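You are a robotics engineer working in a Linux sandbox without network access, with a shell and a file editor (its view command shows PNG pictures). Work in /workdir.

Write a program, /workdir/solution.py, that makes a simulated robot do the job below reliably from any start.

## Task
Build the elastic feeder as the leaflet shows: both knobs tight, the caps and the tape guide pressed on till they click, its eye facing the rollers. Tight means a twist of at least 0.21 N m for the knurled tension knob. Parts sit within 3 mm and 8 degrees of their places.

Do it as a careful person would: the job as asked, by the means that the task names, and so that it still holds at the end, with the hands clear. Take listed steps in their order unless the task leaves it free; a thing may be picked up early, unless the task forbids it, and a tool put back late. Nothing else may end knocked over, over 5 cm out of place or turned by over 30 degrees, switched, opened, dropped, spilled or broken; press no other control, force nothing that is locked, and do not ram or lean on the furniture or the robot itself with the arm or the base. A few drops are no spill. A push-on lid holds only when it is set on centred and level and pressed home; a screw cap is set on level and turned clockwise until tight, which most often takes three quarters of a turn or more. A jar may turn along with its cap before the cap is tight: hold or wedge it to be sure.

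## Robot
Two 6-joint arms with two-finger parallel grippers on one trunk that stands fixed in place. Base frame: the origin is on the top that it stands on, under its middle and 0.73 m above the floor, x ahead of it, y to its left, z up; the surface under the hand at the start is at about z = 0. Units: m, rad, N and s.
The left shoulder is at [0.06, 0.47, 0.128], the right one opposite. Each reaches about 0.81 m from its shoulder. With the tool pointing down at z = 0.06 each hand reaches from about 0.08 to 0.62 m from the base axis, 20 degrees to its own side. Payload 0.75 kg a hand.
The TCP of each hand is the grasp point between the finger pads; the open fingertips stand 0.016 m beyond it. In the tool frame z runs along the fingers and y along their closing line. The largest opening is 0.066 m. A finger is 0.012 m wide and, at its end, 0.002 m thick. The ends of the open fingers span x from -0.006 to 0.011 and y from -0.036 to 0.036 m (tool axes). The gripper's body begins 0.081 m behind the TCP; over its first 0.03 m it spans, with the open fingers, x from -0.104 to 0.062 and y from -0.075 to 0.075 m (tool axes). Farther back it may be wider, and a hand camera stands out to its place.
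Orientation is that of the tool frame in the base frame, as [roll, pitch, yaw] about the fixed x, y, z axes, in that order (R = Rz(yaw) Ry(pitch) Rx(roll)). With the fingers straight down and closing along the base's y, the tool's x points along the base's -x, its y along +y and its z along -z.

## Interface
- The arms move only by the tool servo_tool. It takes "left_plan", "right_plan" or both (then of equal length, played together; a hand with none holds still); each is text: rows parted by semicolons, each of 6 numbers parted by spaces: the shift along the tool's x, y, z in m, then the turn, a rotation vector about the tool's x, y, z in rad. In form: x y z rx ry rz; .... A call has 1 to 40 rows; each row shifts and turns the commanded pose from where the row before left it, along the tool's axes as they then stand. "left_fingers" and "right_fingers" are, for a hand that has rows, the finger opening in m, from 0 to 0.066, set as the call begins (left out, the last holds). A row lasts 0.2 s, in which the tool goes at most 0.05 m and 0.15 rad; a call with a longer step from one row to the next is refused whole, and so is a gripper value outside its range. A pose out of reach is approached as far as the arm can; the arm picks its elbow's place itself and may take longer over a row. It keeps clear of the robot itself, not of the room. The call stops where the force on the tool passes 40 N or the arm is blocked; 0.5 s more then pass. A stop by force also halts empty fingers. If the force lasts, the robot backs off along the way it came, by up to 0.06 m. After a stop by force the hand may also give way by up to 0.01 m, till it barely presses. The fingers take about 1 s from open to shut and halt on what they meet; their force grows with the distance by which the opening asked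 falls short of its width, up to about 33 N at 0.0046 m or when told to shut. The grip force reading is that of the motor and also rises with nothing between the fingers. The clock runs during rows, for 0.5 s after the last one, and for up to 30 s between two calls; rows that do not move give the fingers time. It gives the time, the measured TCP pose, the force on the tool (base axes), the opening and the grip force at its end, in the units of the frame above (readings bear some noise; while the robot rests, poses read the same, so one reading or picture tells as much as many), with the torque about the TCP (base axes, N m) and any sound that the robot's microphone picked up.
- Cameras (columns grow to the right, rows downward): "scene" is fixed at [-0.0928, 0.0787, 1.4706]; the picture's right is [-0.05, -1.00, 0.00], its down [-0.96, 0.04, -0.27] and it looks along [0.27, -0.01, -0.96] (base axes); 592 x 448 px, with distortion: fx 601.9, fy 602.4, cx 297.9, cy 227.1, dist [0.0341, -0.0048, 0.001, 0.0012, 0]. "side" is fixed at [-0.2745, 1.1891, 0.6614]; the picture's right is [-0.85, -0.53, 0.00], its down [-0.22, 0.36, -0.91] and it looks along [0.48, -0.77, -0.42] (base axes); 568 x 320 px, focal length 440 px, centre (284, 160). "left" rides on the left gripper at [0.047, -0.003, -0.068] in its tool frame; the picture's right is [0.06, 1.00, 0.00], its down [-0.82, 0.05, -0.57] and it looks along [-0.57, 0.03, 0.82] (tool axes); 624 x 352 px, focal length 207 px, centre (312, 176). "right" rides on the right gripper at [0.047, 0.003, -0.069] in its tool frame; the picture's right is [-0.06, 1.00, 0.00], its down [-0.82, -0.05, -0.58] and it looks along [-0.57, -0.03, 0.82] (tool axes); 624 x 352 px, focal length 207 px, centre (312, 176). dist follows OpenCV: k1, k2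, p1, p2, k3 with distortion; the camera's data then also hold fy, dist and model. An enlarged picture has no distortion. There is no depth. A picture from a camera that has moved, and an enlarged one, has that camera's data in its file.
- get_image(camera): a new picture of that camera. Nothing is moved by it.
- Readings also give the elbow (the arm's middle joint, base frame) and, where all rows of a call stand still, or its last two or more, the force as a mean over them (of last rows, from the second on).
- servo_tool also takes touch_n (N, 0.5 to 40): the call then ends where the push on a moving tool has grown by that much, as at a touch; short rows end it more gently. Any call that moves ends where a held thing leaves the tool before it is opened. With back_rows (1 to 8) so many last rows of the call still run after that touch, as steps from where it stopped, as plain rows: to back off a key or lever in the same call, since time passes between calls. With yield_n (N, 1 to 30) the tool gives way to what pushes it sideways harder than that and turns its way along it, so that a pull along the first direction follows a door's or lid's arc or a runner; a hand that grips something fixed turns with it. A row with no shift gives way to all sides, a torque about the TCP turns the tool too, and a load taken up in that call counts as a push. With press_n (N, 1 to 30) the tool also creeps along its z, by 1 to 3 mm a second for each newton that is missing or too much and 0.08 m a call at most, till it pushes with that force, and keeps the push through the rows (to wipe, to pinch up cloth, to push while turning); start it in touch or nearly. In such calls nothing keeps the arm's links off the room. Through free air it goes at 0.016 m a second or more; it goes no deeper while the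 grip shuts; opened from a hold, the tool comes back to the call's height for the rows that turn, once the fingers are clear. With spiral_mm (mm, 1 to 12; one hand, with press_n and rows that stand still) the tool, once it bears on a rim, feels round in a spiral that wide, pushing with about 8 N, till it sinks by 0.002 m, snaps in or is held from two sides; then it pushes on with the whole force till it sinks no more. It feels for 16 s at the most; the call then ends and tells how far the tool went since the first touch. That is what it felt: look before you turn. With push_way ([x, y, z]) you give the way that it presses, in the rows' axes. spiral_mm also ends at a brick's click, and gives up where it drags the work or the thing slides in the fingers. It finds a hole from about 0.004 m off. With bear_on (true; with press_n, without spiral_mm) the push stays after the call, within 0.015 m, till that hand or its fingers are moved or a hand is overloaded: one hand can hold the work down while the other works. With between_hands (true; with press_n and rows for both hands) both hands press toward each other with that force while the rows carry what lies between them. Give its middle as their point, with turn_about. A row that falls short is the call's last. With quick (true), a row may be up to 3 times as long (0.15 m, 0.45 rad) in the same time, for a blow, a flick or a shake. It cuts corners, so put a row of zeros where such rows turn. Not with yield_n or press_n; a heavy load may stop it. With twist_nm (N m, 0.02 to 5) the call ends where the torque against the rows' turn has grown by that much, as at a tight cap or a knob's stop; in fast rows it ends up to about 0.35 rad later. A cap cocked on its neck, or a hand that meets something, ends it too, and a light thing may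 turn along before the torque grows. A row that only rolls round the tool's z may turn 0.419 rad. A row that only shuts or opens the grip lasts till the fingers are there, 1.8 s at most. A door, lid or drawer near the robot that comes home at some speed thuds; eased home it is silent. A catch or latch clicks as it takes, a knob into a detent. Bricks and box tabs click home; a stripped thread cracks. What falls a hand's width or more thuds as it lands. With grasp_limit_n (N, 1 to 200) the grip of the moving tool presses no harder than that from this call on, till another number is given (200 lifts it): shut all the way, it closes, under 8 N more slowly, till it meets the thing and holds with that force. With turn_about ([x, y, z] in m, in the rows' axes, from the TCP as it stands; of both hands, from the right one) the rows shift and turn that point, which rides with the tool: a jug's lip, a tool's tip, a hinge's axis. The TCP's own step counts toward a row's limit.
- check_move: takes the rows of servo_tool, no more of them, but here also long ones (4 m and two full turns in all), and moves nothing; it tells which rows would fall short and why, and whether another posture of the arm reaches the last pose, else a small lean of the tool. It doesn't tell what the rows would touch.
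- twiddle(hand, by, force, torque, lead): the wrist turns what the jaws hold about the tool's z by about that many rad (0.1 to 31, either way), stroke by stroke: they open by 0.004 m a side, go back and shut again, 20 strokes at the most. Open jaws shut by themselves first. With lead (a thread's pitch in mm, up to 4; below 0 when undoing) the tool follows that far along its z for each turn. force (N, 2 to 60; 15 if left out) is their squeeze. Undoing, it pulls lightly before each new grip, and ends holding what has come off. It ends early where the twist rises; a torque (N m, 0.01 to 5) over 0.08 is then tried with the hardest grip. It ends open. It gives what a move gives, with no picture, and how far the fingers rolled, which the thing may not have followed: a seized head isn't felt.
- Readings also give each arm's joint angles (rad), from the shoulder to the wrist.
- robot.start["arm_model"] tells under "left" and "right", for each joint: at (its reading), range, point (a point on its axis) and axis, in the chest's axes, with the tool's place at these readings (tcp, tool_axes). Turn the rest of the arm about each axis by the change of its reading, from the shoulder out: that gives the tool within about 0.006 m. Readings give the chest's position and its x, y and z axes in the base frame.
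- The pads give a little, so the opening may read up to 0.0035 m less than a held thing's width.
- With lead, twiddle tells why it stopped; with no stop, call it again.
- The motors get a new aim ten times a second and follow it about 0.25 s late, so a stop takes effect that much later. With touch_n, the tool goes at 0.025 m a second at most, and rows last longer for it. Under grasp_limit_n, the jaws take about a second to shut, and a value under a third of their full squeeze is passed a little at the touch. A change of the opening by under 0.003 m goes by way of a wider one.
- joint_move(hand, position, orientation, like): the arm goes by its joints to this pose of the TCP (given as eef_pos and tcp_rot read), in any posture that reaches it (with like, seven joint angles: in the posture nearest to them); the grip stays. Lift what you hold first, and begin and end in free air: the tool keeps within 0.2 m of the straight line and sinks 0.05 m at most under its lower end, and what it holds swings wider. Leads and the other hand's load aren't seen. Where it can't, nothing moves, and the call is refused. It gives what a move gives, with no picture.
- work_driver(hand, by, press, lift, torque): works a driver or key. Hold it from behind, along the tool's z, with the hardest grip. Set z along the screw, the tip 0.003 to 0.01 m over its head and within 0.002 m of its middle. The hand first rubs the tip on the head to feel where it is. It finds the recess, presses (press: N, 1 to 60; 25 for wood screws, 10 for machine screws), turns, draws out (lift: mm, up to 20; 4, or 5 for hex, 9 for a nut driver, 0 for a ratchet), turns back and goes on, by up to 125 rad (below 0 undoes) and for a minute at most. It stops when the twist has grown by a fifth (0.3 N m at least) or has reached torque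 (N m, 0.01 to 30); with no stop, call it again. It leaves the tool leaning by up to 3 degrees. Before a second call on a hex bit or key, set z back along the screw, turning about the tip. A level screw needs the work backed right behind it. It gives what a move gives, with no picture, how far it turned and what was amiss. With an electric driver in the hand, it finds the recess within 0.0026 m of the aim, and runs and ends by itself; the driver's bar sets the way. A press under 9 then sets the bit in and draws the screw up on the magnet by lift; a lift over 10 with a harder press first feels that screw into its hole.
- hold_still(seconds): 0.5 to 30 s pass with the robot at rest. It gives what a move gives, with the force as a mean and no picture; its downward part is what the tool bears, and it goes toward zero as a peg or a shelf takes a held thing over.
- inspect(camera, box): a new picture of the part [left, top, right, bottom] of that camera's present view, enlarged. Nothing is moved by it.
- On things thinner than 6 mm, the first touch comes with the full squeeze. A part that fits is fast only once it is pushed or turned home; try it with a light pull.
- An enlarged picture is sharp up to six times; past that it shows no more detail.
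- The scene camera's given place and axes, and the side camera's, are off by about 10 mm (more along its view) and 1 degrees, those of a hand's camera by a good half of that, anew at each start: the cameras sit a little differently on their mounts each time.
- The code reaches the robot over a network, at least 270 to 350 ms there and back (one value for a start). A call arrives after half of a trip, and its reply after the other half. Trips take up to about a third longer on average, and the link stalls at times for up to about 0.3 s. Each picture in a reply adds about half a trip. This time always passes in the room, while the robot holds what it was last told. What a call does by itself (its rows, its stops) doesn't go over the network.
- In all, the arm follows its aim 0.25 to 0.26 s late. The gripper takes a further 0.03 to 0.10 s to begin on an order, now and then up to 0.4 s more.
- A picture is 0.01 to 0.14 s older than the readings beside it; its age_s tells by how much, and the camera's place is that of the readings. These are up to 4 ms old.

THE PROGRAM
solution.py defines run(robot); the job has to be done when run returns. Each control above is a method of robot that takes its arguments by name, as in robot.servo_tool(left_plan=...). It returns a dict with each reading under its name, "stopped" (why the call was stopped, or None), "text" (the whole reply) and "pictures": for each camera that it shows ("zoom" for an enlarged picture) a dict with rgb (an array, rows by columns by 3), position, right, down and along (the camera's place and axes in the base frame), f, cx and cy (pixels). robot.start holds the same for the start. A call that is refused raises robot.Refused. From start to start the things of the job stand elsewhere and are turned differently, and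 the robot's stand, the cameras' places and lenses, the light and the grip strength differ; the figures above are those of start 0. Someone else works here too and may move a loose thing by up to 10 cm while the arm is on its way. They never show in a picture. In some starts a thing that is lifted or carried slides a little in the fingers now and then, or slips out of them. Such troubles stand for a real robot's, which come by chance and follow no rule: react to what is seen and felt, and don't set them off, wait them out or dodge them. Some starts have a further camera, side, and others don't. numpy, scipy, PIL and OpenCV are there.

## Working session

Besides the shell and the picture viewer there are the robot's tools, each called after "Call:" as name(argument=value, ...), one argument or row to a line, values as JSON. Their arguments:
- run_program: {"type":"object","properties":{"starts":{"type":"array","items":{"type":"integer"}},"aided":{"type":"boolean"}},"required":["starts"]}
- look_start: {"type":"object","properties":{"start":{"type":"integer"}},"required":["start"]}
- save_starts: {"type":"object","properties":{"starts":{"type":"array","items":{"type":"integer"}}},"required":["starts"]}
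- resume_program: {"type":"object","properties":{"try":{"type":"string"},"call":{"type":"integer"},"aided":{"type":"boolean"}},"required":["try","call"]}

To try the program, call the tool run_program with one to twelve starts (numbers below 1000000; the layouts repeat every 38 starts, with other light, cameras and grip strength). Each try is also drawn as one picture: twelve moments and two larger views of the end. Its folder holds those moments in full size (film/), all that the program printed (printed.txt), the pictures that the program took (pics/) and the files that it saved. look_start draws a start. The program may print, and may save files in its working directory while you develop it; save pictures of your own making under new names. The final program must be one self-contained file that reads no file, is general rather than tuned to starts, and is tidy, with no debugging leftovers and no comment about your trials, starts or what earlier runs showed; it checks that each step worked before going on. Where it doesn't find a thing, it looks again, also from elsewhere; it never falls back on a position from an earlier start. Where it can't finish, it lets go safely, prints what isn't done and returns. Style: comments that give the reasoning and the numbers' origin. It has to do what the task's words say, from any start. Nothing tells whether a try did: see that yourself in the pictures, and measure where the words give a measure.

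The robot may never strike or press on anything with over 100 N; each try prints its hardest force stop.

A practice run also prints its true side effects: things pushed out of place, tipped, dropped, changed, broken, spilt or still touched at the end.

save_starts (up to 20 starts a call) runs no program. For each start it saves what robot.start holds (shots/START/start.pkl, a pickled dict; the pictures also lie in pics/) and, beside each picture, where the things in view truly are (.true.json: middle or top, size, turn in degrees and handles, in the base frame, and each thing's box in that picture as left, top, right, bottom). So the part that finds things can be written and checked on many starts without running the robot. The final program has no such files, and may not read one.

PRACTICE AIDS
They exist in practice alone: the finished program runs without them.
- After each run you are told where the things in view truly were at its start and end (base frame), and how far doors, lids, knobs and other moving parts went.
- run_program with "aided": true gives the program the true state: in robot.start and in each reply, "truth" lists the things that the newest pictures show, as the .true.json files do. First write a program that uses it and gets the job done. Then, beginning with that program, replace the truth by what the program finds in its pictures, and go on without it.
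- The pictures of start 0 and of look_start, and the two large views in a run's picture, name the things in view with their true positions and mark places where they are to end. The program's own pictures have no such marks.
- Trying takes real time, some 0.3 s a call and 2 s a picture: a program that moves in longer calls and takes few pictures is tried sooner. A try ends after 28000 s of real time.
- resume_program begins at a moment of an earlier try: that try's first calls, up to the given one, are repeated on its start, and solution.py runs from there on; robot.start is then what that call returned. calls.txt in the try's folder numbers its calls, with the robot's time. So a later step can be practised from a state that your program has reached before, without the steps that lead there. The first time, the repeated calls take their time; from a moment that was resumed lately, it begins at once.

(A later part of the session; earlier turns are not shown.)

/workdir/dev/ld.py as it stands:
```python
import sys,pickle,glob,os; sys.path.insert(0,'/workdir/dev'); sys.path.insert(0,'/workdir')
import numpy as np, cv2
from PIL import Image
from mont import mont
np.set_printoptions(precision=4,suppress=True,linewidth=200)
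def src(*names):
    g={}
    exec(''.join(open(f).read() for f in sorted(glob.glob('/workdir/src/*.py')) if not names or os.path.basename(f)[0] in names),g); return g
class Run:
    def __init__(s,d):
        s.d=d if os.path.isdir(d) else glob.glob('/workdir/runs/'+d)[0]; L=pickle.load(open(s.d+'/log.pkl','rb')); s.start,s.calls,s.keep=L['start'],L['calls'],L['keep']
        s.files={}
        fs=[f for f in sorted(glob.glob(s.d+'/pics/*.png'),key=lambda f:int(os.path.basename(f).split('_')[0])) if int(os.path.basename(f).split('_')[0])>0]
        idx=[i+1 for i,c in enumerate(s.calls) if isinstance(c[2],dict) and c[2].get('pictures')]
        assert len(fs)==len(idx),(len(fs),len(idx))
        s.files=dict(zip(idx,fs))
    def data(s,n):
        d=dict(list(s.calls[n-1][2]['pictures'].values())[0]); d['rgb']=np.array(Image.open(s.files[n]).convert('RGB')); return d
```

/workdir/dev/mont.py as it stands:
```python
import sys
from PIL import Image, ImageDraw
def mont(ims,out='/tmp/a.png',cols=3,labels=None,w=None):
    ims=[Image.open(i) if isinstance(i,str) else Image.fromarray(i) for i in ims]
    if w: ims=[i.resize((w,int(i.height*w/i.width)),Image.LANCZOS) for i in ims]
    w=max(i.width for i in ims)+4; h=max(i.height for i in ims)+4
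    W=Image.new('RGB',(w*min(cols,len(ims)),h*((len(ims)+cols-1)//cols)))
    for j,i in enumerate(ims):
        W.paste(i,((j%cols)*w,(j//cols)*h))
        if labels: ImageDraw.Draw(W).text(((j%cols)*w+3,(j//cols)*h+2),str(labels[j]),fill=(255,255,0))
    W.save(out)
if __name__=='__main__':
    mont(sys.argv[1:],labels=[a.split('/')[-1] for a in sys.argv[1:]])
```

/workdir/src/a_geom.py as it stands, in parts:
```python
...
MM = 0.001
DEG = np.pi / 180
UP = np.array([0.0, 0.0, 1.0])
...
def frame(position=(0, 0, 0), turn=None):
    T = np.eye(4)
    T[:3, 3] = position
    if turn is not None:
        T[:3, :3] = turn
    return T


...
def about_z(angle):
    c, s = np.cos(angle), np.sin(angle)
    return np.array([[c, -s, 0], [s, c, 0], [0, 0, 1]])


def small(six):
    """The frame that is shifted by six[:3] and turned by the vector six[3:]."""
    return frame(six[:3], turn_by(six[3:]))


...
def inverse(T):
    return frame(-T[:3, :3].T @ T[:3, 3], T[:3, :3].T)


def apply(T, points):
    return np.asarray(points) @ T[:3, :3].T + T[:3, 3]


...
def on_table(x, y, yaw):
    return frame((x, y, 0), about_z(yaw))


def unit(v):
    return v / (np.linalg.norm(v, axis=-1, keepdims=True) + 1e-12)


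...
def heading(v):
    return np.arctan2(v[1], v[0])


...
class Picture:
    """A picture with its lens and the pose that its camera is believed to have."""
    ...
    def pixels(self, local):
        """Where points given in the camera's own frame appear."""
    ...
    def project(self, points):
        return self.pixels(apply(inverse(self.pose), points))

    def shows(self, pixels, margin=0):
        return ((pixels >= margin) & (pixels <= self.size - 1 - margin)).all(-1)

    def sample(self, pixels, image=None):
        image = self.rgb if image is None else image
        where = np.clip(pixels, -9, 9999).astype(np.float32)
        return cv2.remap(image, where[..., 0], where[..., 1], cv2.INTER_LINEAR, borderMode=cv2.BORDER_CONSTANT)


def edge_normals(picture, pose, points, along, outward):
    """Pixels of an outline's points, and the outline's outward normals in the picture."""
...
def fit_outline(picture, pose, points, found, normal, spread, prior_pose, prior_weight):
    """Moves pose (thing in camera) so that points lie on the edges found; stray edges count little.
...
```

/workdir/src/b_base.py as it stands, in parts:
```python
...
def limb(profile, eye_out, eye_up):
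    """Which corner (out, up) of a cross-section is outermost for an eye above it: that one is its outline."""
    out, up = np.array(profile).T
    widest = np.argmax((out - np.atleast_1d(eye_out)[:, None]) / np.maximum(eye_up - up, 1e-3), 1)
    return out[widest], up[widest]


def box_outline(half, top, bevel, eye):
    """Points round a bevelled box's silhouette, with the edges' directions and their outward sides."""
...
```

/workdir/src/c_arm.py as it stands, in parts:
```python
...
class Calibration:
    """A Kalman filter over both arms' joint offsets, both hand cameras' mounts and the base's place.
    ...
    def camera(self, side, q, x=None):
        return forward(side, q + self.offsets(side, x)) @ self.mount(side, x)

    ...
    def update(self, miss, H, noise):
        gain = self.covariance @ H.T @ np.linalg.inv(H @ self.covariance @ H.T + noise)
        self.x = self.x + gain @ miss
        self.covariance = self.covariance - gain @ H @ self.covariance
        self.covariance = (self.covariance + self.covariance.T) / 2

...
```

View /tmp/a.png

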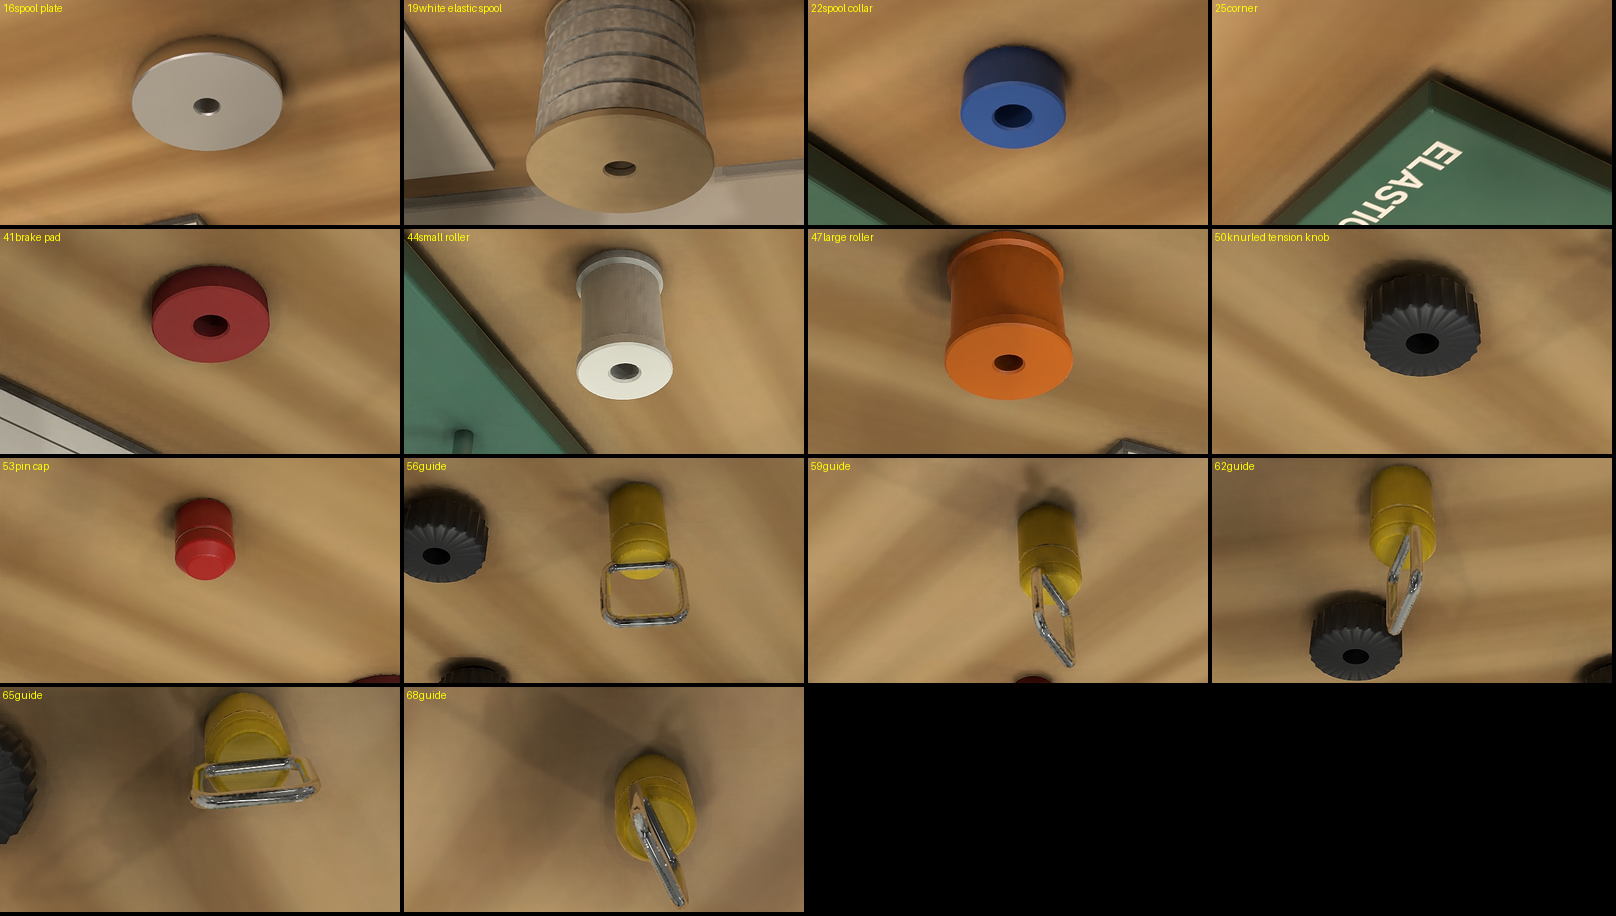

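```bash
cd /workdir && cat > /tmp/m.py <<'E'
import sys; sys.path.insert(0,'/workdir/dev')
from ld import *
G=src(); globals().update(G)
r=Run('006_start0')
ims=[]
for k in r.keep['z']:
    if k[0]!='grip': continue
    d=r.data(k[2]); pic=Picture(d); im=d['rgb'].copy(); T=k[1]
    for z in (16,0,-20,-40,-60,-81,-111,-150):
        for a,b,c in (((-104,0),(62,0),(255,0,0)),((0,-75),(0,75),(0,255,0))):
            p=pic.project(apply(T,np.array([[*a,z],[*b,z]])*1e-3)).astype(int); cv2.line(im,tuple(p[0]),tuple(p[1]),c,1)
    ims.append(im); ims.append(d['rgb'])
mont(ims,cols=2)
E
python /tmp/m.py
```

```text
(no output)
```

View /tmp/a.png

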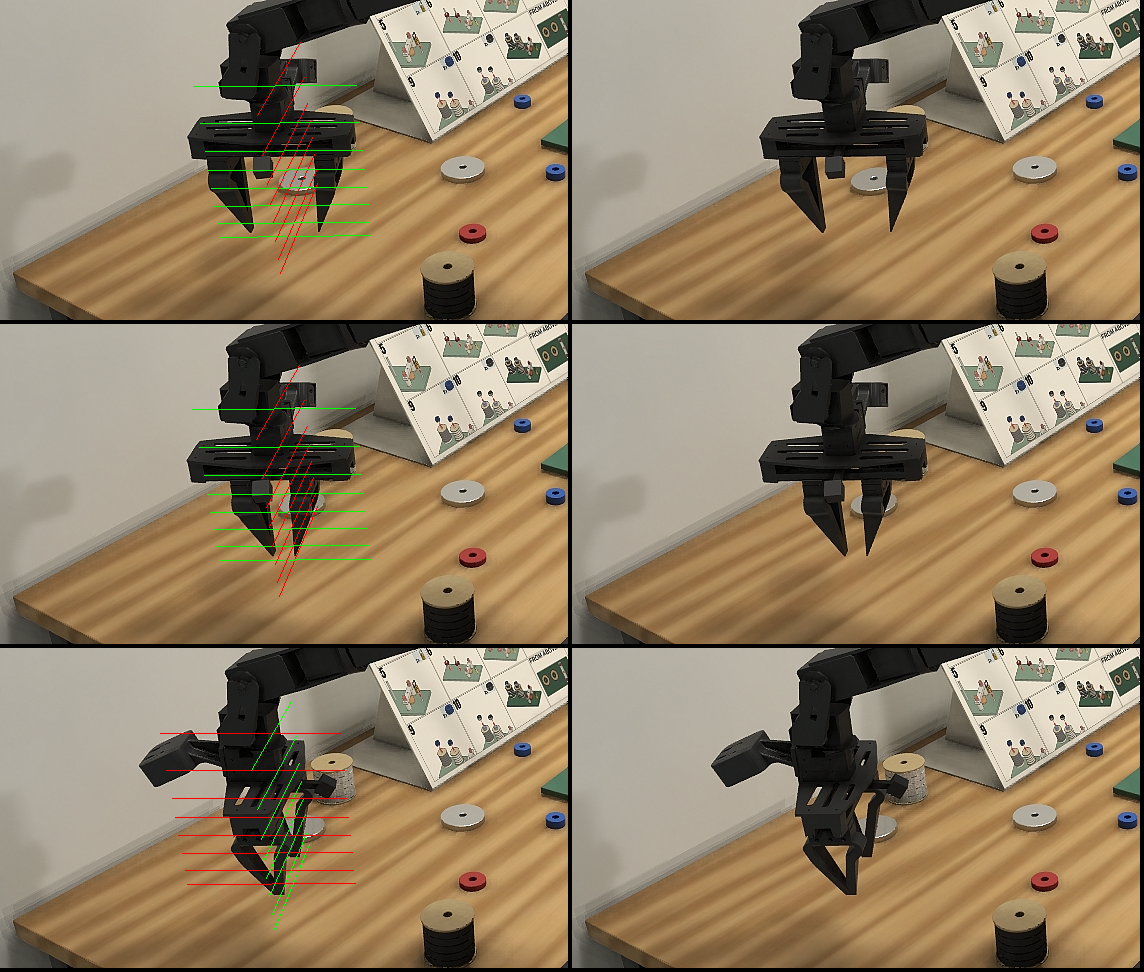

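```bash
cd /workdir && cat > src/d_shapes.py <<'E'


# ---------------------------------------------------------------- the parts' shapes

def ring(radius, height, count=48, at=(0, 0)):
    """Points round a level circle, with its directions and its outward sides."""
    angle = np.arange(count) * 2 * np.pi / count
    outward = np.stack([np.cos(angle), np.sin(angle), 0 * angle], 1)
    return outward * np.reshape(radius, (-1, 1)) + np.outer(height, UP) + [*at, 0], np.cross(UP, outward), outward


def line(start, end, outward, count):
    start, end = np.asarray(start, float), np.asarray(end, float)
    points = start + (end - start) * (np.arange(count)[:, None] + 0.5) / count
    return points, np.tile(unit(end - start), (count, 1)), np.tile(outward, (count, 1))


def joined(edges):
    return [np.vstack(column) for column in zip(*edges)]


class Round:
    """A turned part. Its frame is at the middle of its foot, z along its axis; sizes are given in mm."""
    holes = [(0, 0)]

    def __init__(self, across, height, hole, waist=None, shoulder=(0.5, 0.5)):
        self.radius, self.height, self.hole = across / 2 * MM, height * MM, hole / 2 * MM
        self.waist = self.radius if waist is None else waist / 2 * MM
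        r, h, bevel = self.radius, self.height, 0.5 * MM
        self.section = [(r - bevel, 0), (r, bevel), (r, h - shoulder[1] * MM), (r - shoulder[0] * MM, h)]

    def outline(self, eye):
        """The edges that an eye at this place sees: silhouette, rim of the top and bore."""
        outward = ring(1, 0)[2]
        out, up = limb(self.section, outward @ eye, eye[2])
        edges = [ring(out, up)]
        near = up < self.height / 2
        edges.append([column[near] for column in ring(self.section[-1][0], self.height)])
        if self.hole:
            edges.append(ring(self.hole, self.height - 0.6 * MM, 20))
        if np.hypot(*eye[:2]) > 1.3 * self.radius:
            for sign in (-1, 1):
                side = about_z(heading(eye) + sign * np.arccos(self.waist / np.hypot(*eye[:2])))[:, 0]
                low, high = side * self.waist + UP * 0.2 * self.height, side * self.waist + UP * 0.7 * self.height
                edges.append(line(low, high, side, 2 + int(self.height / (4 * MM))))
        return joined(edges)


class Bridge:
    """The bar over the rollers; its holes lie along its y."""
    half, height, hole = np.array([11, 56]) * MM, 9 * MM, 3.5 * MM
    holes = [(0, -42 * MM), (0, 0), (0, 42 * MM)]
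    radius = half[0]

    def outline(self, eye):
        edges = [box_outline(self.half, self.height, 0.5 * MM, eye)]
        return joined(edges + [ring(self.hole, self.height - 0.6 * MM, 24, at) for at in self.holes])


SHAPES = {
    "small roller": Round(24, 30, 7, waist=22),
    "large roller": Round(32, 30, 7, waist=30),
    "bridge": Bridge(),
    "cap": Round(16, 17, 0, shoulder=(3, 4)),
    "guide": Round(17, 24, 0, shoulder=(2, 3)),
    "pad": Round(32, 8, 9),
    "plate": Round(58, 9, 9),
    "white spool": Round(55, 52, 9, waist=52),
    "black spool": Round(55, 52, 9, waist=52),
    "collar": Round(26, 12, 9),
    "knob": Round(30, 15, 8.8),
}


def edge_strength(picture, image, at, normal, gap):
    """How much the colour changes across these places."""
    change = picture.sample(at + normal * gap, image) - picture.sample(at - normal * gap, image)
    return np.linalg.norm(change, axis=-1) * picture.shows(at, gap + 1)


def smoothed(picture, blur):
    # The root evens out the contrast between bright and shaded places.
    return cv2.GaussianBlur(np.sqrt(picture.rgb), (0, 0), blur)


def best_pose(picture, shape, poses, coarse):
    """Of these poses (thing in camera), spaced by coarse, the one whose outline lies best on edges."""
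    middle = poses[len(poses) // 2]
    points, along, outward = shape.outline(inverse(middle)[:3, 3])
    normal = edge_normals(picture, middle, points, along, outward)[1]
    gap = max(1.0, 0.6 * coarse * picture.focal[0] / middle[2, 3])
    at = picture.pixels(points @ poses[:, :3, :3].transpose(0, 2, 1) + poses[:, None, :3, 3])
    strength = edge_strength(picture, smoothed(picture, gap / 2), at, normal, gap)
    return poses[np.argmax((strength / (strength + 1.5)).mean(1))]


def fit_shape(picture, shape, pose, prior_pose, spread):
    """Refines pose (thing in camera) on the edges within a millimetre of its outline.

    spread: how far the thing may be from prior_pose, as a step small(six).
    Returns the pose and the share of the outline in view that lies on an edge.
    """
    scale = picture.focal[0] / pose[2, 3] * MM
    image = smoothed(picture, max(0.7, 0.1 * scale))
    for reach in (1.2, 0.7, 0.5):
        points, along, outward = shape.outline(inverse(pose)[:3, 3])
        at, normal = edge_normals(picture, pose, points, along, outward)
        steps = np.linspace(-1, 1, 25) * max(reach * scale, 1.5)
        strength = edge_strength(picture, image, at[:, None] + normal[:, None] * steps[:, None], normal[:, None],
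                                 max(1.0, 0.12 * scale))
        best = np.argmax(strength, 1)
        shown = picture.shows(at, steps[-1] + 2)
        seen = shown & (best > 0) & (best < len(steps) - 1) & (strength.max(1) > 0.45)
        if seen.sum() < 15:
            return pose, 0.0
        pose, _, miss = fit_outline(picture, pose, points[seen], (at + normal * steps[best, None])[seen], normal[seen],
                                    max(0.4, 0.15 * scale), prior_pose, np.diag(1 / np.square(spread)))
    return pose, (abs(miss) < max(0.7, 0.35 * scale)).sum() / shown.sum()
E
cat > dev/a10.py <<'E'
from ld import *
G=src(); globals().update(G)
NAME={'spool plate':'plate','white elastic spool':'white spool','black elastic spool':'black spool','spool collar':'collar','brake pad':'pad','knurled tension knob':'knob','pin cap':'cap','roller bridge':'bridge'}
def draw(pic,shape,pose,k=1):
    im=pic.rgb.astype(np.uint8).copy()
    for p in pic.pixels(apply(pose,shape.outline(inverse(pose)[:3,3])[0])): cv2.circle(im,(int(round(p[0]*8)),int(round(p[1]*8))),10,(0,255,0),-1,cv2.LINE_AA,3)
    return im
if __name__=='__main__':
  ims=[]
  for name in sys.argv[1:]:
    r=Run(name); cal=Calibration(); cal.x,cal.covariance,cal.given_mount=r.keep['cal']
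    for z in r.keep['z']:
        if z[0]!='part': continue
        t=z[4]; k=NAME.get(t['name'],t['name'])
        if k not in SHAPES: continue
        pic=Picture(r.data(z[2])); pic.pose=cal.camera(z[1],z[3]); sh=SHAPES[k]
        g=inverse(pic.pose)@on_table(*t['centre'][:2],t.get('yaw',0)*DEG)
        s=np.arange(-10,10.1,1)*MM
        p=best_pose(pic,sh,np.array([g@frame((a,b,0)) for a in s for b in s]),MM)
        p2,q=fit_shape(pic,sh,p,p,[.01,.01,.003,.01,.01,.05])
        W=pic.pose@p2; print(name,z[2],k,((W[:3,3]-[*t['centre'][:2],0])*1e3).round(1),(W[:2,2]/DEG).round(1),round(q,2))
        ims.append(draw(pic,sh,p2))
  mont(ims,cols=3,w=520)
E
cd dev && python a10.py 006_start0
```

```text
006_start0 16 plate [-7.7  1.4 -2.8] [-0.2  0.6] 0.68
006_start0 19 white spool [-9.7  1.1  0.9] [ 0.1 -0.2] 0.39
006_start0 22 collar [-5.3  0.1 -3.5] [ 0.  -0.2] 0.84
006_start0 41 pad [-6.  -3.8 -4.6] [0.1 0.2] 0.86
006_start0 44 small roller [-6.  -3.6 -2.8] [-0.1 -0.1] 0.87
006_start0 47 large roller [-4.3 -3.2 -2.1] [ 0. -0.] 0.33
006_start0 50 knob [-8.2 -8.   0.8] [0.3 0.2] 0.54
006_start0 53 cap [-6.9 -4.5 -4.3] [-0.2  0. ] 0.88
006_start0 56 guide [-10.3   0.9  -0.5] [0. 0.] 0.34
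006_start0 59 guide [-8.7 -6.9  1.6] [-0.  -0.3] 0.87
006_start0 62 guide [ 1.4 -4.6 -0.6] [-0.4  0. ] 0.37
006_start0 65 guide [-10.1  -2.8  -1.5] [-0.2 -0. ] 0.41
006_start0 68 guide [-10.2  -4.    3. ] [ 0.1 -0.3] 0.76
```

View /tmp/a.png

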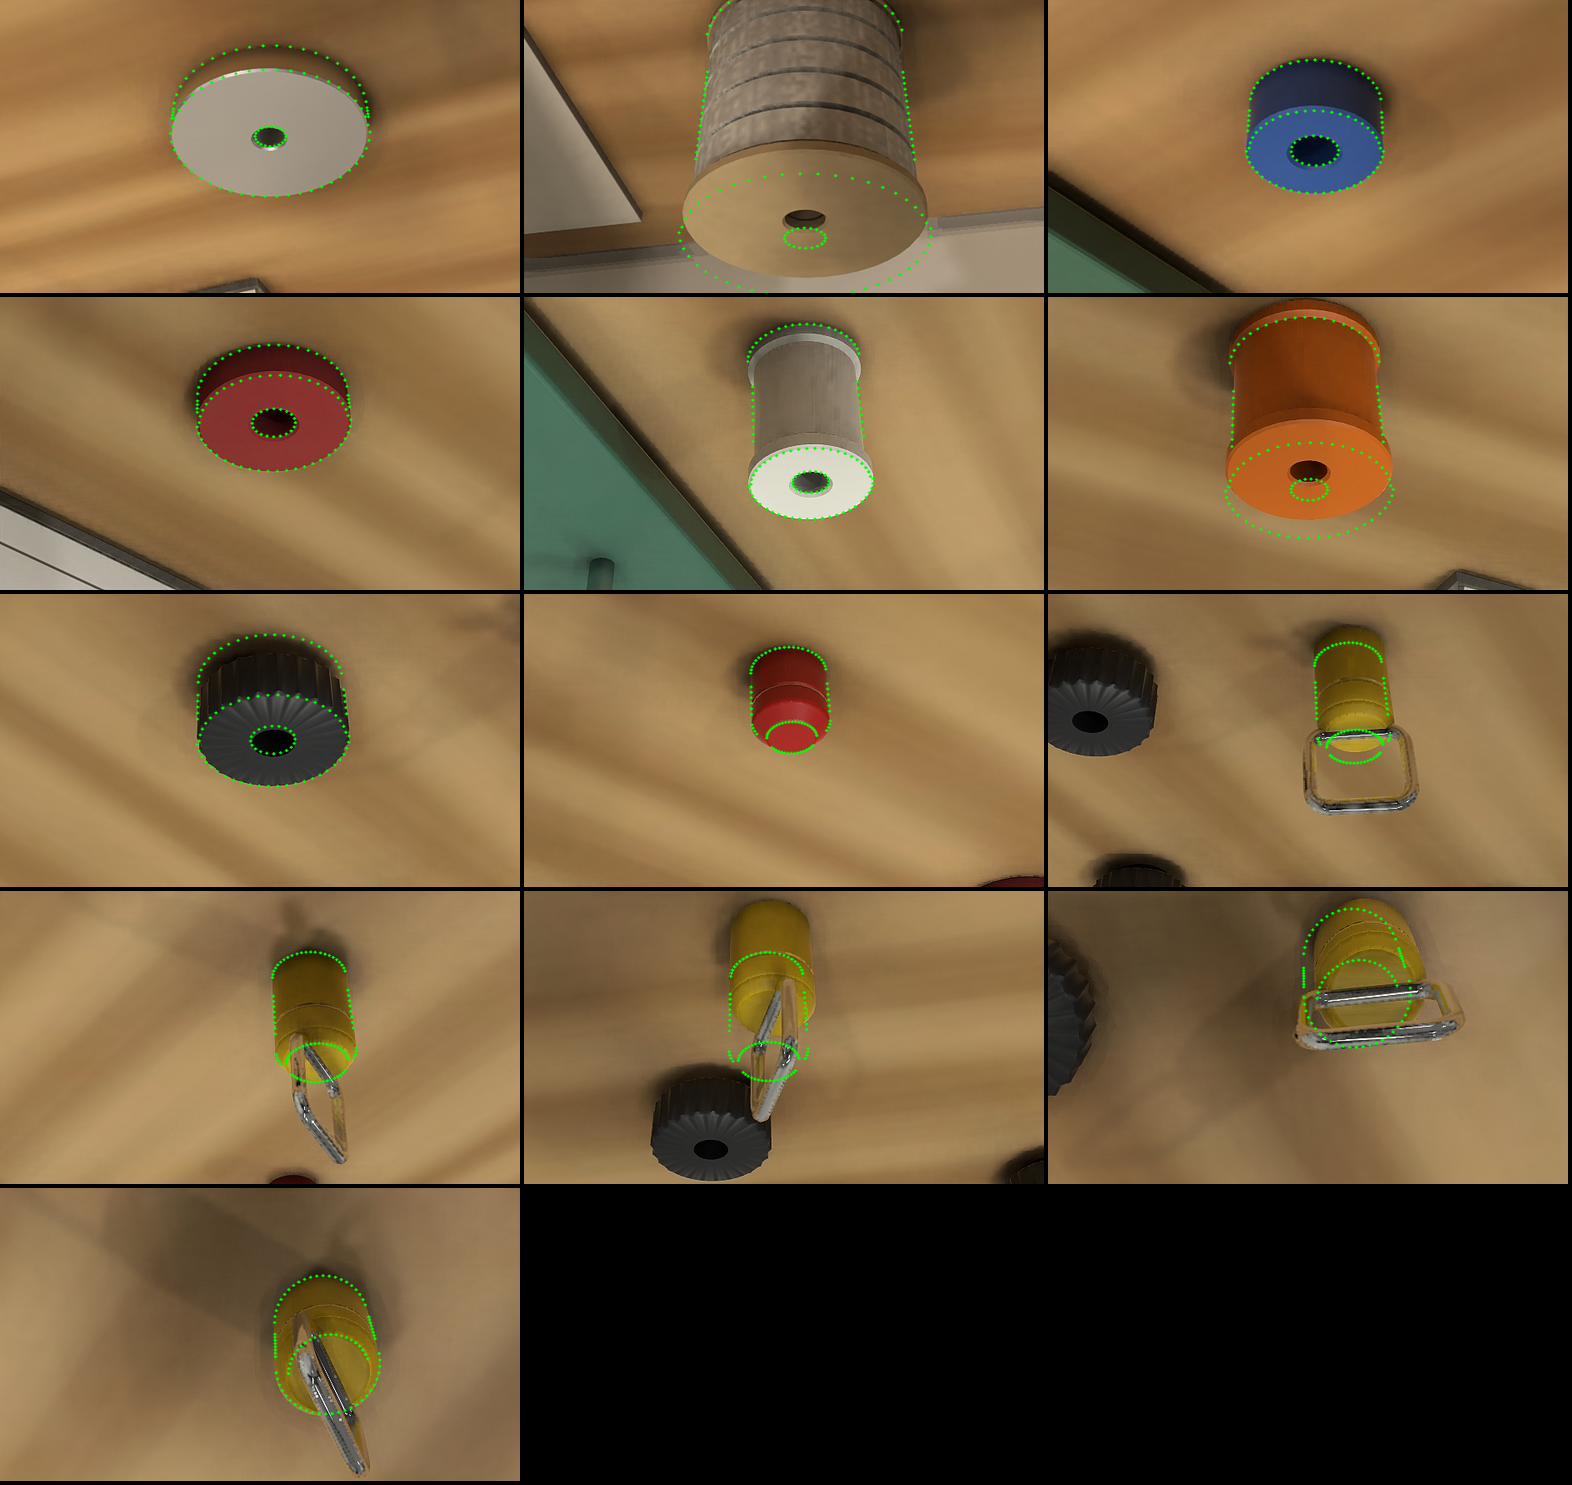

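```bash
cd /workdir/dev && sed -i 's/s=np.arange(-10,10.1,1)\*MM/s=np.arange(-20,20.1,1)*MM/; s/print(name,z\[2\],k,/print(name,z[2],k,round(p2[2,3]*1e3),/' a10.py && python a10.py 005_start0 005_start8 006_start0; cat e2.py | head -50
```

```text
005_start0 76 plate 111 [-6.6  0.1 -4.8] [-0. -0.] 0.79
005_start0 79 black spool 144 [-7.4 -0.5  0.2] [-0.6 -0.4] 0.69
005_start0 82 pad 109 [-7.8  0.2 -2.6] [-0. -0.] 0.81
005_start0 85 plate 109 [-7.2  0.5 -2.9] [-0.1 -0.1] 0.42
005_start0 88 collar 113 [-6.8  0.3 -2.9] [0.1 0. ] 0.84
005_start0 153 pad 126 [-7.6 -2.9 -3.4] [-0.2 -0.2] 0.68
005_start0 156 small roller 144 [-7.9 -3.5 -1.1] [ 0.4 -0.8] 0.7
005_start0 159 large roller 148 [-6.8 -2.7 -3.9] [-1.  -0.7] 0.71
005_start0 162 small roller 146 [-6.6 -3.3 -1.8] [-1.7 -0.8] 0.73
005_start0 165 bridge 127 [-7.6 -3.9  0. ] [-0.2  0.2] 0.74
005_start0 168 knob 133 [-7.  -3.6 -1.3] [ 0.1 -0.2] 0.67
005_start0 171 knob 132 [-7.6 -3.7 -2.2] [0.1 0.1] 0.66
005_start0 174 cap 136 [-7.6 -3.1 -3.5] [0.4 0.1] 0.97
005_start8 82 pad 139 [ 1.7 -2.3 -1.7] [ 0.1 -0.1] 0.77
005_start8 85 plate 136 [ 0.1 -2.5 -0.5] [ 0.1 -0.1] 0.77
005_start8 88 black spool 174 [ 1.9 -1.8 -0.5] [-0.3  0.7] 0.65
005_start8 91 pad 139 [ 2.1 -1.4 -2.2] [ 0.  -0.2] 0.79
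005_start8 94 plate 140 [ 1.8 -1.7 -1.5] [-0.1 -0.1] 0.83
005_start8 97 white spool 172 [ 0.5 -1.4  0.9] [-0.6  0.2] 0.69
005_start8 100 collar 144 [ 3.6 -2.5 -3.2] [ 0.2 -0.2] 0.88
005_start8 103 large roller 159 [ 2.4 -2.5 -2.4] [-0.3 -0.1] 0.8
005_start8 176 collar 131 [ 4.1 -6.2 -2.5] [-0.2 -0.1] 0.81
005_start8 179 small roller 142 [-2.9 -5.1  0.7] [ 0. -0.] 0.63
005_start8 182 small roller 144 [-1.  -5.3 -0.5] [-1.2 -0.5] 0.68
005_start8 185 bridge 127 [ 1.3 -7.  -1.4] [ 0.  -0.1] 0.56
005_start8 188 knob 133 [ 0.3 -6.1 -1.4] [ 0.1 -0. ] 0.67
005_start8 191 knob 132 [ 2.1 -6.5 -1.7] [ 0.1 -0. ] 0.68
005_start8 194 cap 135 [-1.7 -3.3 -2.6] [ 0.7 -0.1] 0.88
006_start0 16 plate 203 [-7.7  1.4 -2.8] [-0.2  0.6] 0.68
006_start0 19 white spool 201 [-9.8  1.  -3.3] [-0.8 -0. ] 0.76
006_start0 22 collar 206 [-5.3  0.1 -3.5] [ 0.  -0.2] 0.84
006_start0 41 pad 221 [-6.  -3.7 -4.7] [0.1 0.1] 0.76
006_start0 44 small roller 222 [-6.  -3.6 -2.8] [-0.1 -0.1] 0.87
006_start0 47 large roller 220 [-7.7 -5.1 -3.6] [-0.9 -0.3] 0.65
006_start0 50 knob 216 [-8.2 -8.   0.8] [0.3 0.2] 0.54
006_start0 53 cap 221 [-6.8 -4.5 -4.3] [-0.3  0. ] 0.87
006_start0 56 guide 213 [-15.7  -9.2  -0.1] [-0.2  0.1] 0.55
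006_start0 59 guide 200 [-8.7 -6.9  1.6] [-0.  -0.3] 0.87
006_start0 62 guide 191 [-16.9  -0.7   2.2] [-0.  -0.1] 0.74
006_start0 65 guide 151 [-13.   -4.    2.7] [-0.4 -0.4] 0.85
006_start0 68 guide 158 [-10.1  -4.1   3.5] [-0.3 -0.2] 0.87


def run(robot):
    cal=Calibration(); arms={h:Arm(robot,h,cal) for h in('left','right')}
    T=robot.start['truth']; b=[t for t in T if t['name']=='feeder base'][0]
    cal.place_base(b['centre'][:2]+[b['yaw']*DEG],.01)
    park={'left':pointing_down([.33,.5,.28],0),'right':pointing_down([.33,-.5,.28],0)}
    for h in arms: arms[h].jump(park[h])
    robot.get_image(camera='scene')
    rng=np.random.default_rng(0); KEEP['v']=[]; KEEP['fine']=[]; KEEP['z']=[]
    for h,a in arms.items():
        c=np.array(b['centre'][:2]); hd=heading(c-SHOULDER[h][:2]); u=np.array([np.cos(hd),np.sin(hd)])
        a.jump(pointing_down([*(c-u*.06),.26],hd))
        for k,(back,z,yaw,tilt) in enumerate([(.06,.26,0,0),(.1,.2,1.3,0),(.1,.2,-1.3,0),(.02,.17,0,.45),(.2,.2,0,.3),(.1,.2,0,-.4),(.1,.18,2.6,.1),(.06,.18,1.3,.4),(.06,.18,-1.3,.4),(.1,.18,-2.6,.1),(.15,.16,.6,0),(.08,.15,-.6,0)]):
            P=pointing_down([*(c-u*back),z],hd+yaw,tilt)
            if not a.reaches(P): dbg('skip',k); continue
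            a.go(P,rest=1); e=(a.pose[:3,3]-P[:3,3])*1e3
            pic=a.look(); f=cal.see_base(h,a.q,pic,60 if k<3 else 14)
            KEEP['v'].append((h,len(CALLS),a.q,f))
            dbg(h,k,e.round(1),f and round(f[2],1),(cal.offsets(h)/DEG).round(2),(cal.mount(h)[:3,3]*1e3).round(1))
        a.go(pointing_down([*(c-u*.2),.2],hd),rest=1)
        for box in ([190,100,294,190],[340,100,444,190]): a.look(box); KEEP['z'].append(('finger',h,len(CALLS),a.q,a.width))
        a.look(); KEEP['z'].append(('fingers',h,len(CALLS),a.q,a.width))
        for w in(.03,.0):
            a.play([np.zeros(6)]*5,fingers=w); a.look(); KEEP['z'].append(('fingers',h,len(CALLS),a.q,a.width))
        a.play([np.zeros(6)]*5,fingers=.066)
        # zoomed base details
        for p in ([-.098,.012,.1],[-.018,.012,.1],[.064,.042,.045],[.064,0,.04],[.064,-.042,.045],[.12,0,.015],[.14,.065,.004],[-.14,-.065,.004]):
          for yaw in (-.9,.9):
            w=apply(cal.base,p); hd=heading(w-SHOULDER[h]); P=pointing_down([w[0],w[1],max(.135,w[2]+.04)],hd+yaw)
            P=shifted(P,P[:3,0]*(.03 if p[2]<.09 else .0))
            if not a.reaches(P): continue
            a.go(shifted(a.pose,[0,0,.03]),shifted(P,[0,0,.03]),P,rest=2); pic=a.look(); f=cal.see_base(h,a.q,pic,14); n=len(CALLS)
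            x=pic.project(w); x=np.clip(x,[52,30],[571,321]); a.look([x[0]-52,x[1]-29,x[0]+52,x[1]+30]); KEEP['z'].append(('base',h,len(CALLS),a.q,p,f))
        for t in T:
            w=np.array(t['centre'])
            if t is b or (w[1]>0)!=(h=='left'): continue
            hd=heading(w-SHOULDER[h]); P=pointing_down([w[0],w[1],t['size'][2]+.045],hd)
            if not a.reaches(P) or w[0]>.47 and abs(w[1])<.3: continue
            a.go(shifted(a.pose,[0,0,.17-a.pose[2,3]]),shifted(P,[0,0,.17-P[2,3]]),P,rest=1)
            pic=a.look(); x=pic.project(w); s=max(52,max(t['size'])*1.3/.11*207); x=np.clip(x,[s,s*.57],[623-s,351-s*.57])
            a.look([x[0]-s,x[1]-s*.56,x[0]+s,x[1]+s*.56]); KEEP['z'].append(('part',h,len(CALLS),a.q,t))
        a.go(shifted(a.pose,[0,0,.2-a.pose[2,3]])); a.jump(park[h])
    KEEP['cal']=(cal.x,cal.covariance,cal.given_mount)
```

```bash
cd /workdir && cat > /tmp/m.py <<'E'
import sys; sys.path.insert(0,'/workdir/dev')
from ld import *
ims=[]
for n in range(20):
    s=pickle.load(open(f'/workdir/shots/{n}/start.pkl','rb'))
    ims.append(s['pictures']['scene']['rgb'])
    if n<20: print(n,np.round(s['left_eef_pos'],2),np.round(s['right_eef_pos'],2),list(s['pictures']),s['pictures']['scene']['rgb'].shape,s['pictures']['left']['rgb'].shape,round(s['pictures']['left']['f']))
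mont(ims,cols=5,w=390,labels=list(range(20)))
E
python /tmp/m.py
```

```text
0 [0.27 0.1  0.29] [ 0.27 -0.1   0.29] ['scene', 'right', 'left', 'side'] (448, 592, 3) (352, 624, 3) 207
1 [0.27 0.11 0.28] [ 0.31 -0.16  0.29] ['scene', 'right', 'left', 'side'] (448, 592, 3) (352, 624, 3) 207
2 [0.33 0.13 0.26] [ 0.33 -0.13  0.26] ['scene', 'right', 'left', 'side'] (448, 592, 3) (352, 624, 3) 207
3 [0.27 0.23 0.32] [ 0.35 -0.05  0.25] ['scene', 'right', 'left', 'side'] (448, 592, 3) (352, 624, 3) 207
4 [0.31 0.17 0.29] [ 0.27 -0.1   0.29] ['scene', 'right', 'left', 'side'] (448, 592, 3) (352, 624, 3) 207
5 [0.31 0.18 0.26] [ 0.35 -0.07  0.25] ['scene', 'right', 'left', 'side'] (448, 592, 3) (352, 624, 3) 207
6 [0.34 0.24 0.25] [ 0.34 -0.09  0.25] ['scene', 'right', 'left', 'side'] (448, 592, 3) (352, 624, 3) 207
7 [0.28 0.08 0.28] [ 0.32 -0.14  0.26] ['scene', 'right', 'left', 'side'] (448, 592, 3) (352, 624, 3) 207
8 [0.28 0.08 0.28] [ 0.31 -0.16  0.26] ['scene', 'right', 'left', 'side'] (448, 592, 3) (352, 624, 3) 207
9 [0.35 0.24 0.26] [ 0.35 -0.06  0.25] ['scene', 'right', 'left', 'side'] (448, 592, 3) (352, 624, 3) 207
10 [0.29 0.2  0.3 ] [ 0.28 -0.08  0.29] ['scene', 'right', 'left', 'side'] (448, 592, 3) (352, 624, 3) 207
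11 [0.29 0.04 0.25] [ 0.4  -0.47  0.25] ['scene', 'right', 'left', 'side'] (448, 592, 3) (352, 624, 3) 207
12 [0.32 0.16 0.29] [ 0.34 -0.09  0.25] ['scene', 'right', 'left', 'side'] (448, 592, 3) (352, 624, 3) 207
13 [0.35 0.06 0.26] [ 0.34 -0.24  0.26] ['scene', 'right', 'left', 'side'] (448, 592, 3) (352, 624, 3) 207
14 [0.3  0.19 0.26] [ 0.32 -0.15  0.25] ['scene', 'right', 'left', 'side'] (448, 592, 3) (352, 624, 3) 207
15 [0.27 0.23 0.32] [ 0.3  -0.47  0.33] ['scene', 'right', 'left', 'side'] (448, 592, 3) (352, 624, 3) 207
16 [0.3  0.18 0.26] [ 0.28 -0.08  0.29] ['scene', 'right', 'left', 'side'] (448, 592, 3) (352, 624, 3) 207
17 [0.35 0.06 0.25] [ 0.3  -0.18  0.28] ['scene', 'right', 'left', 'side'] (448, 592, 3) (352, 624, 3) 207
18 [0.27 0.11 0.3 ] [ 0.33 -0.13  0.26] ['scene', 'right', 'left', 'side'] (448, 592, 3) (352, 624, 3) 207
19 [0.27 0.1  0.29] [ 0.28 -0.09  0.29] ['scene', 'right', 'left', 'side'] (448, 592, 3) (352, 624, 3) 207
```

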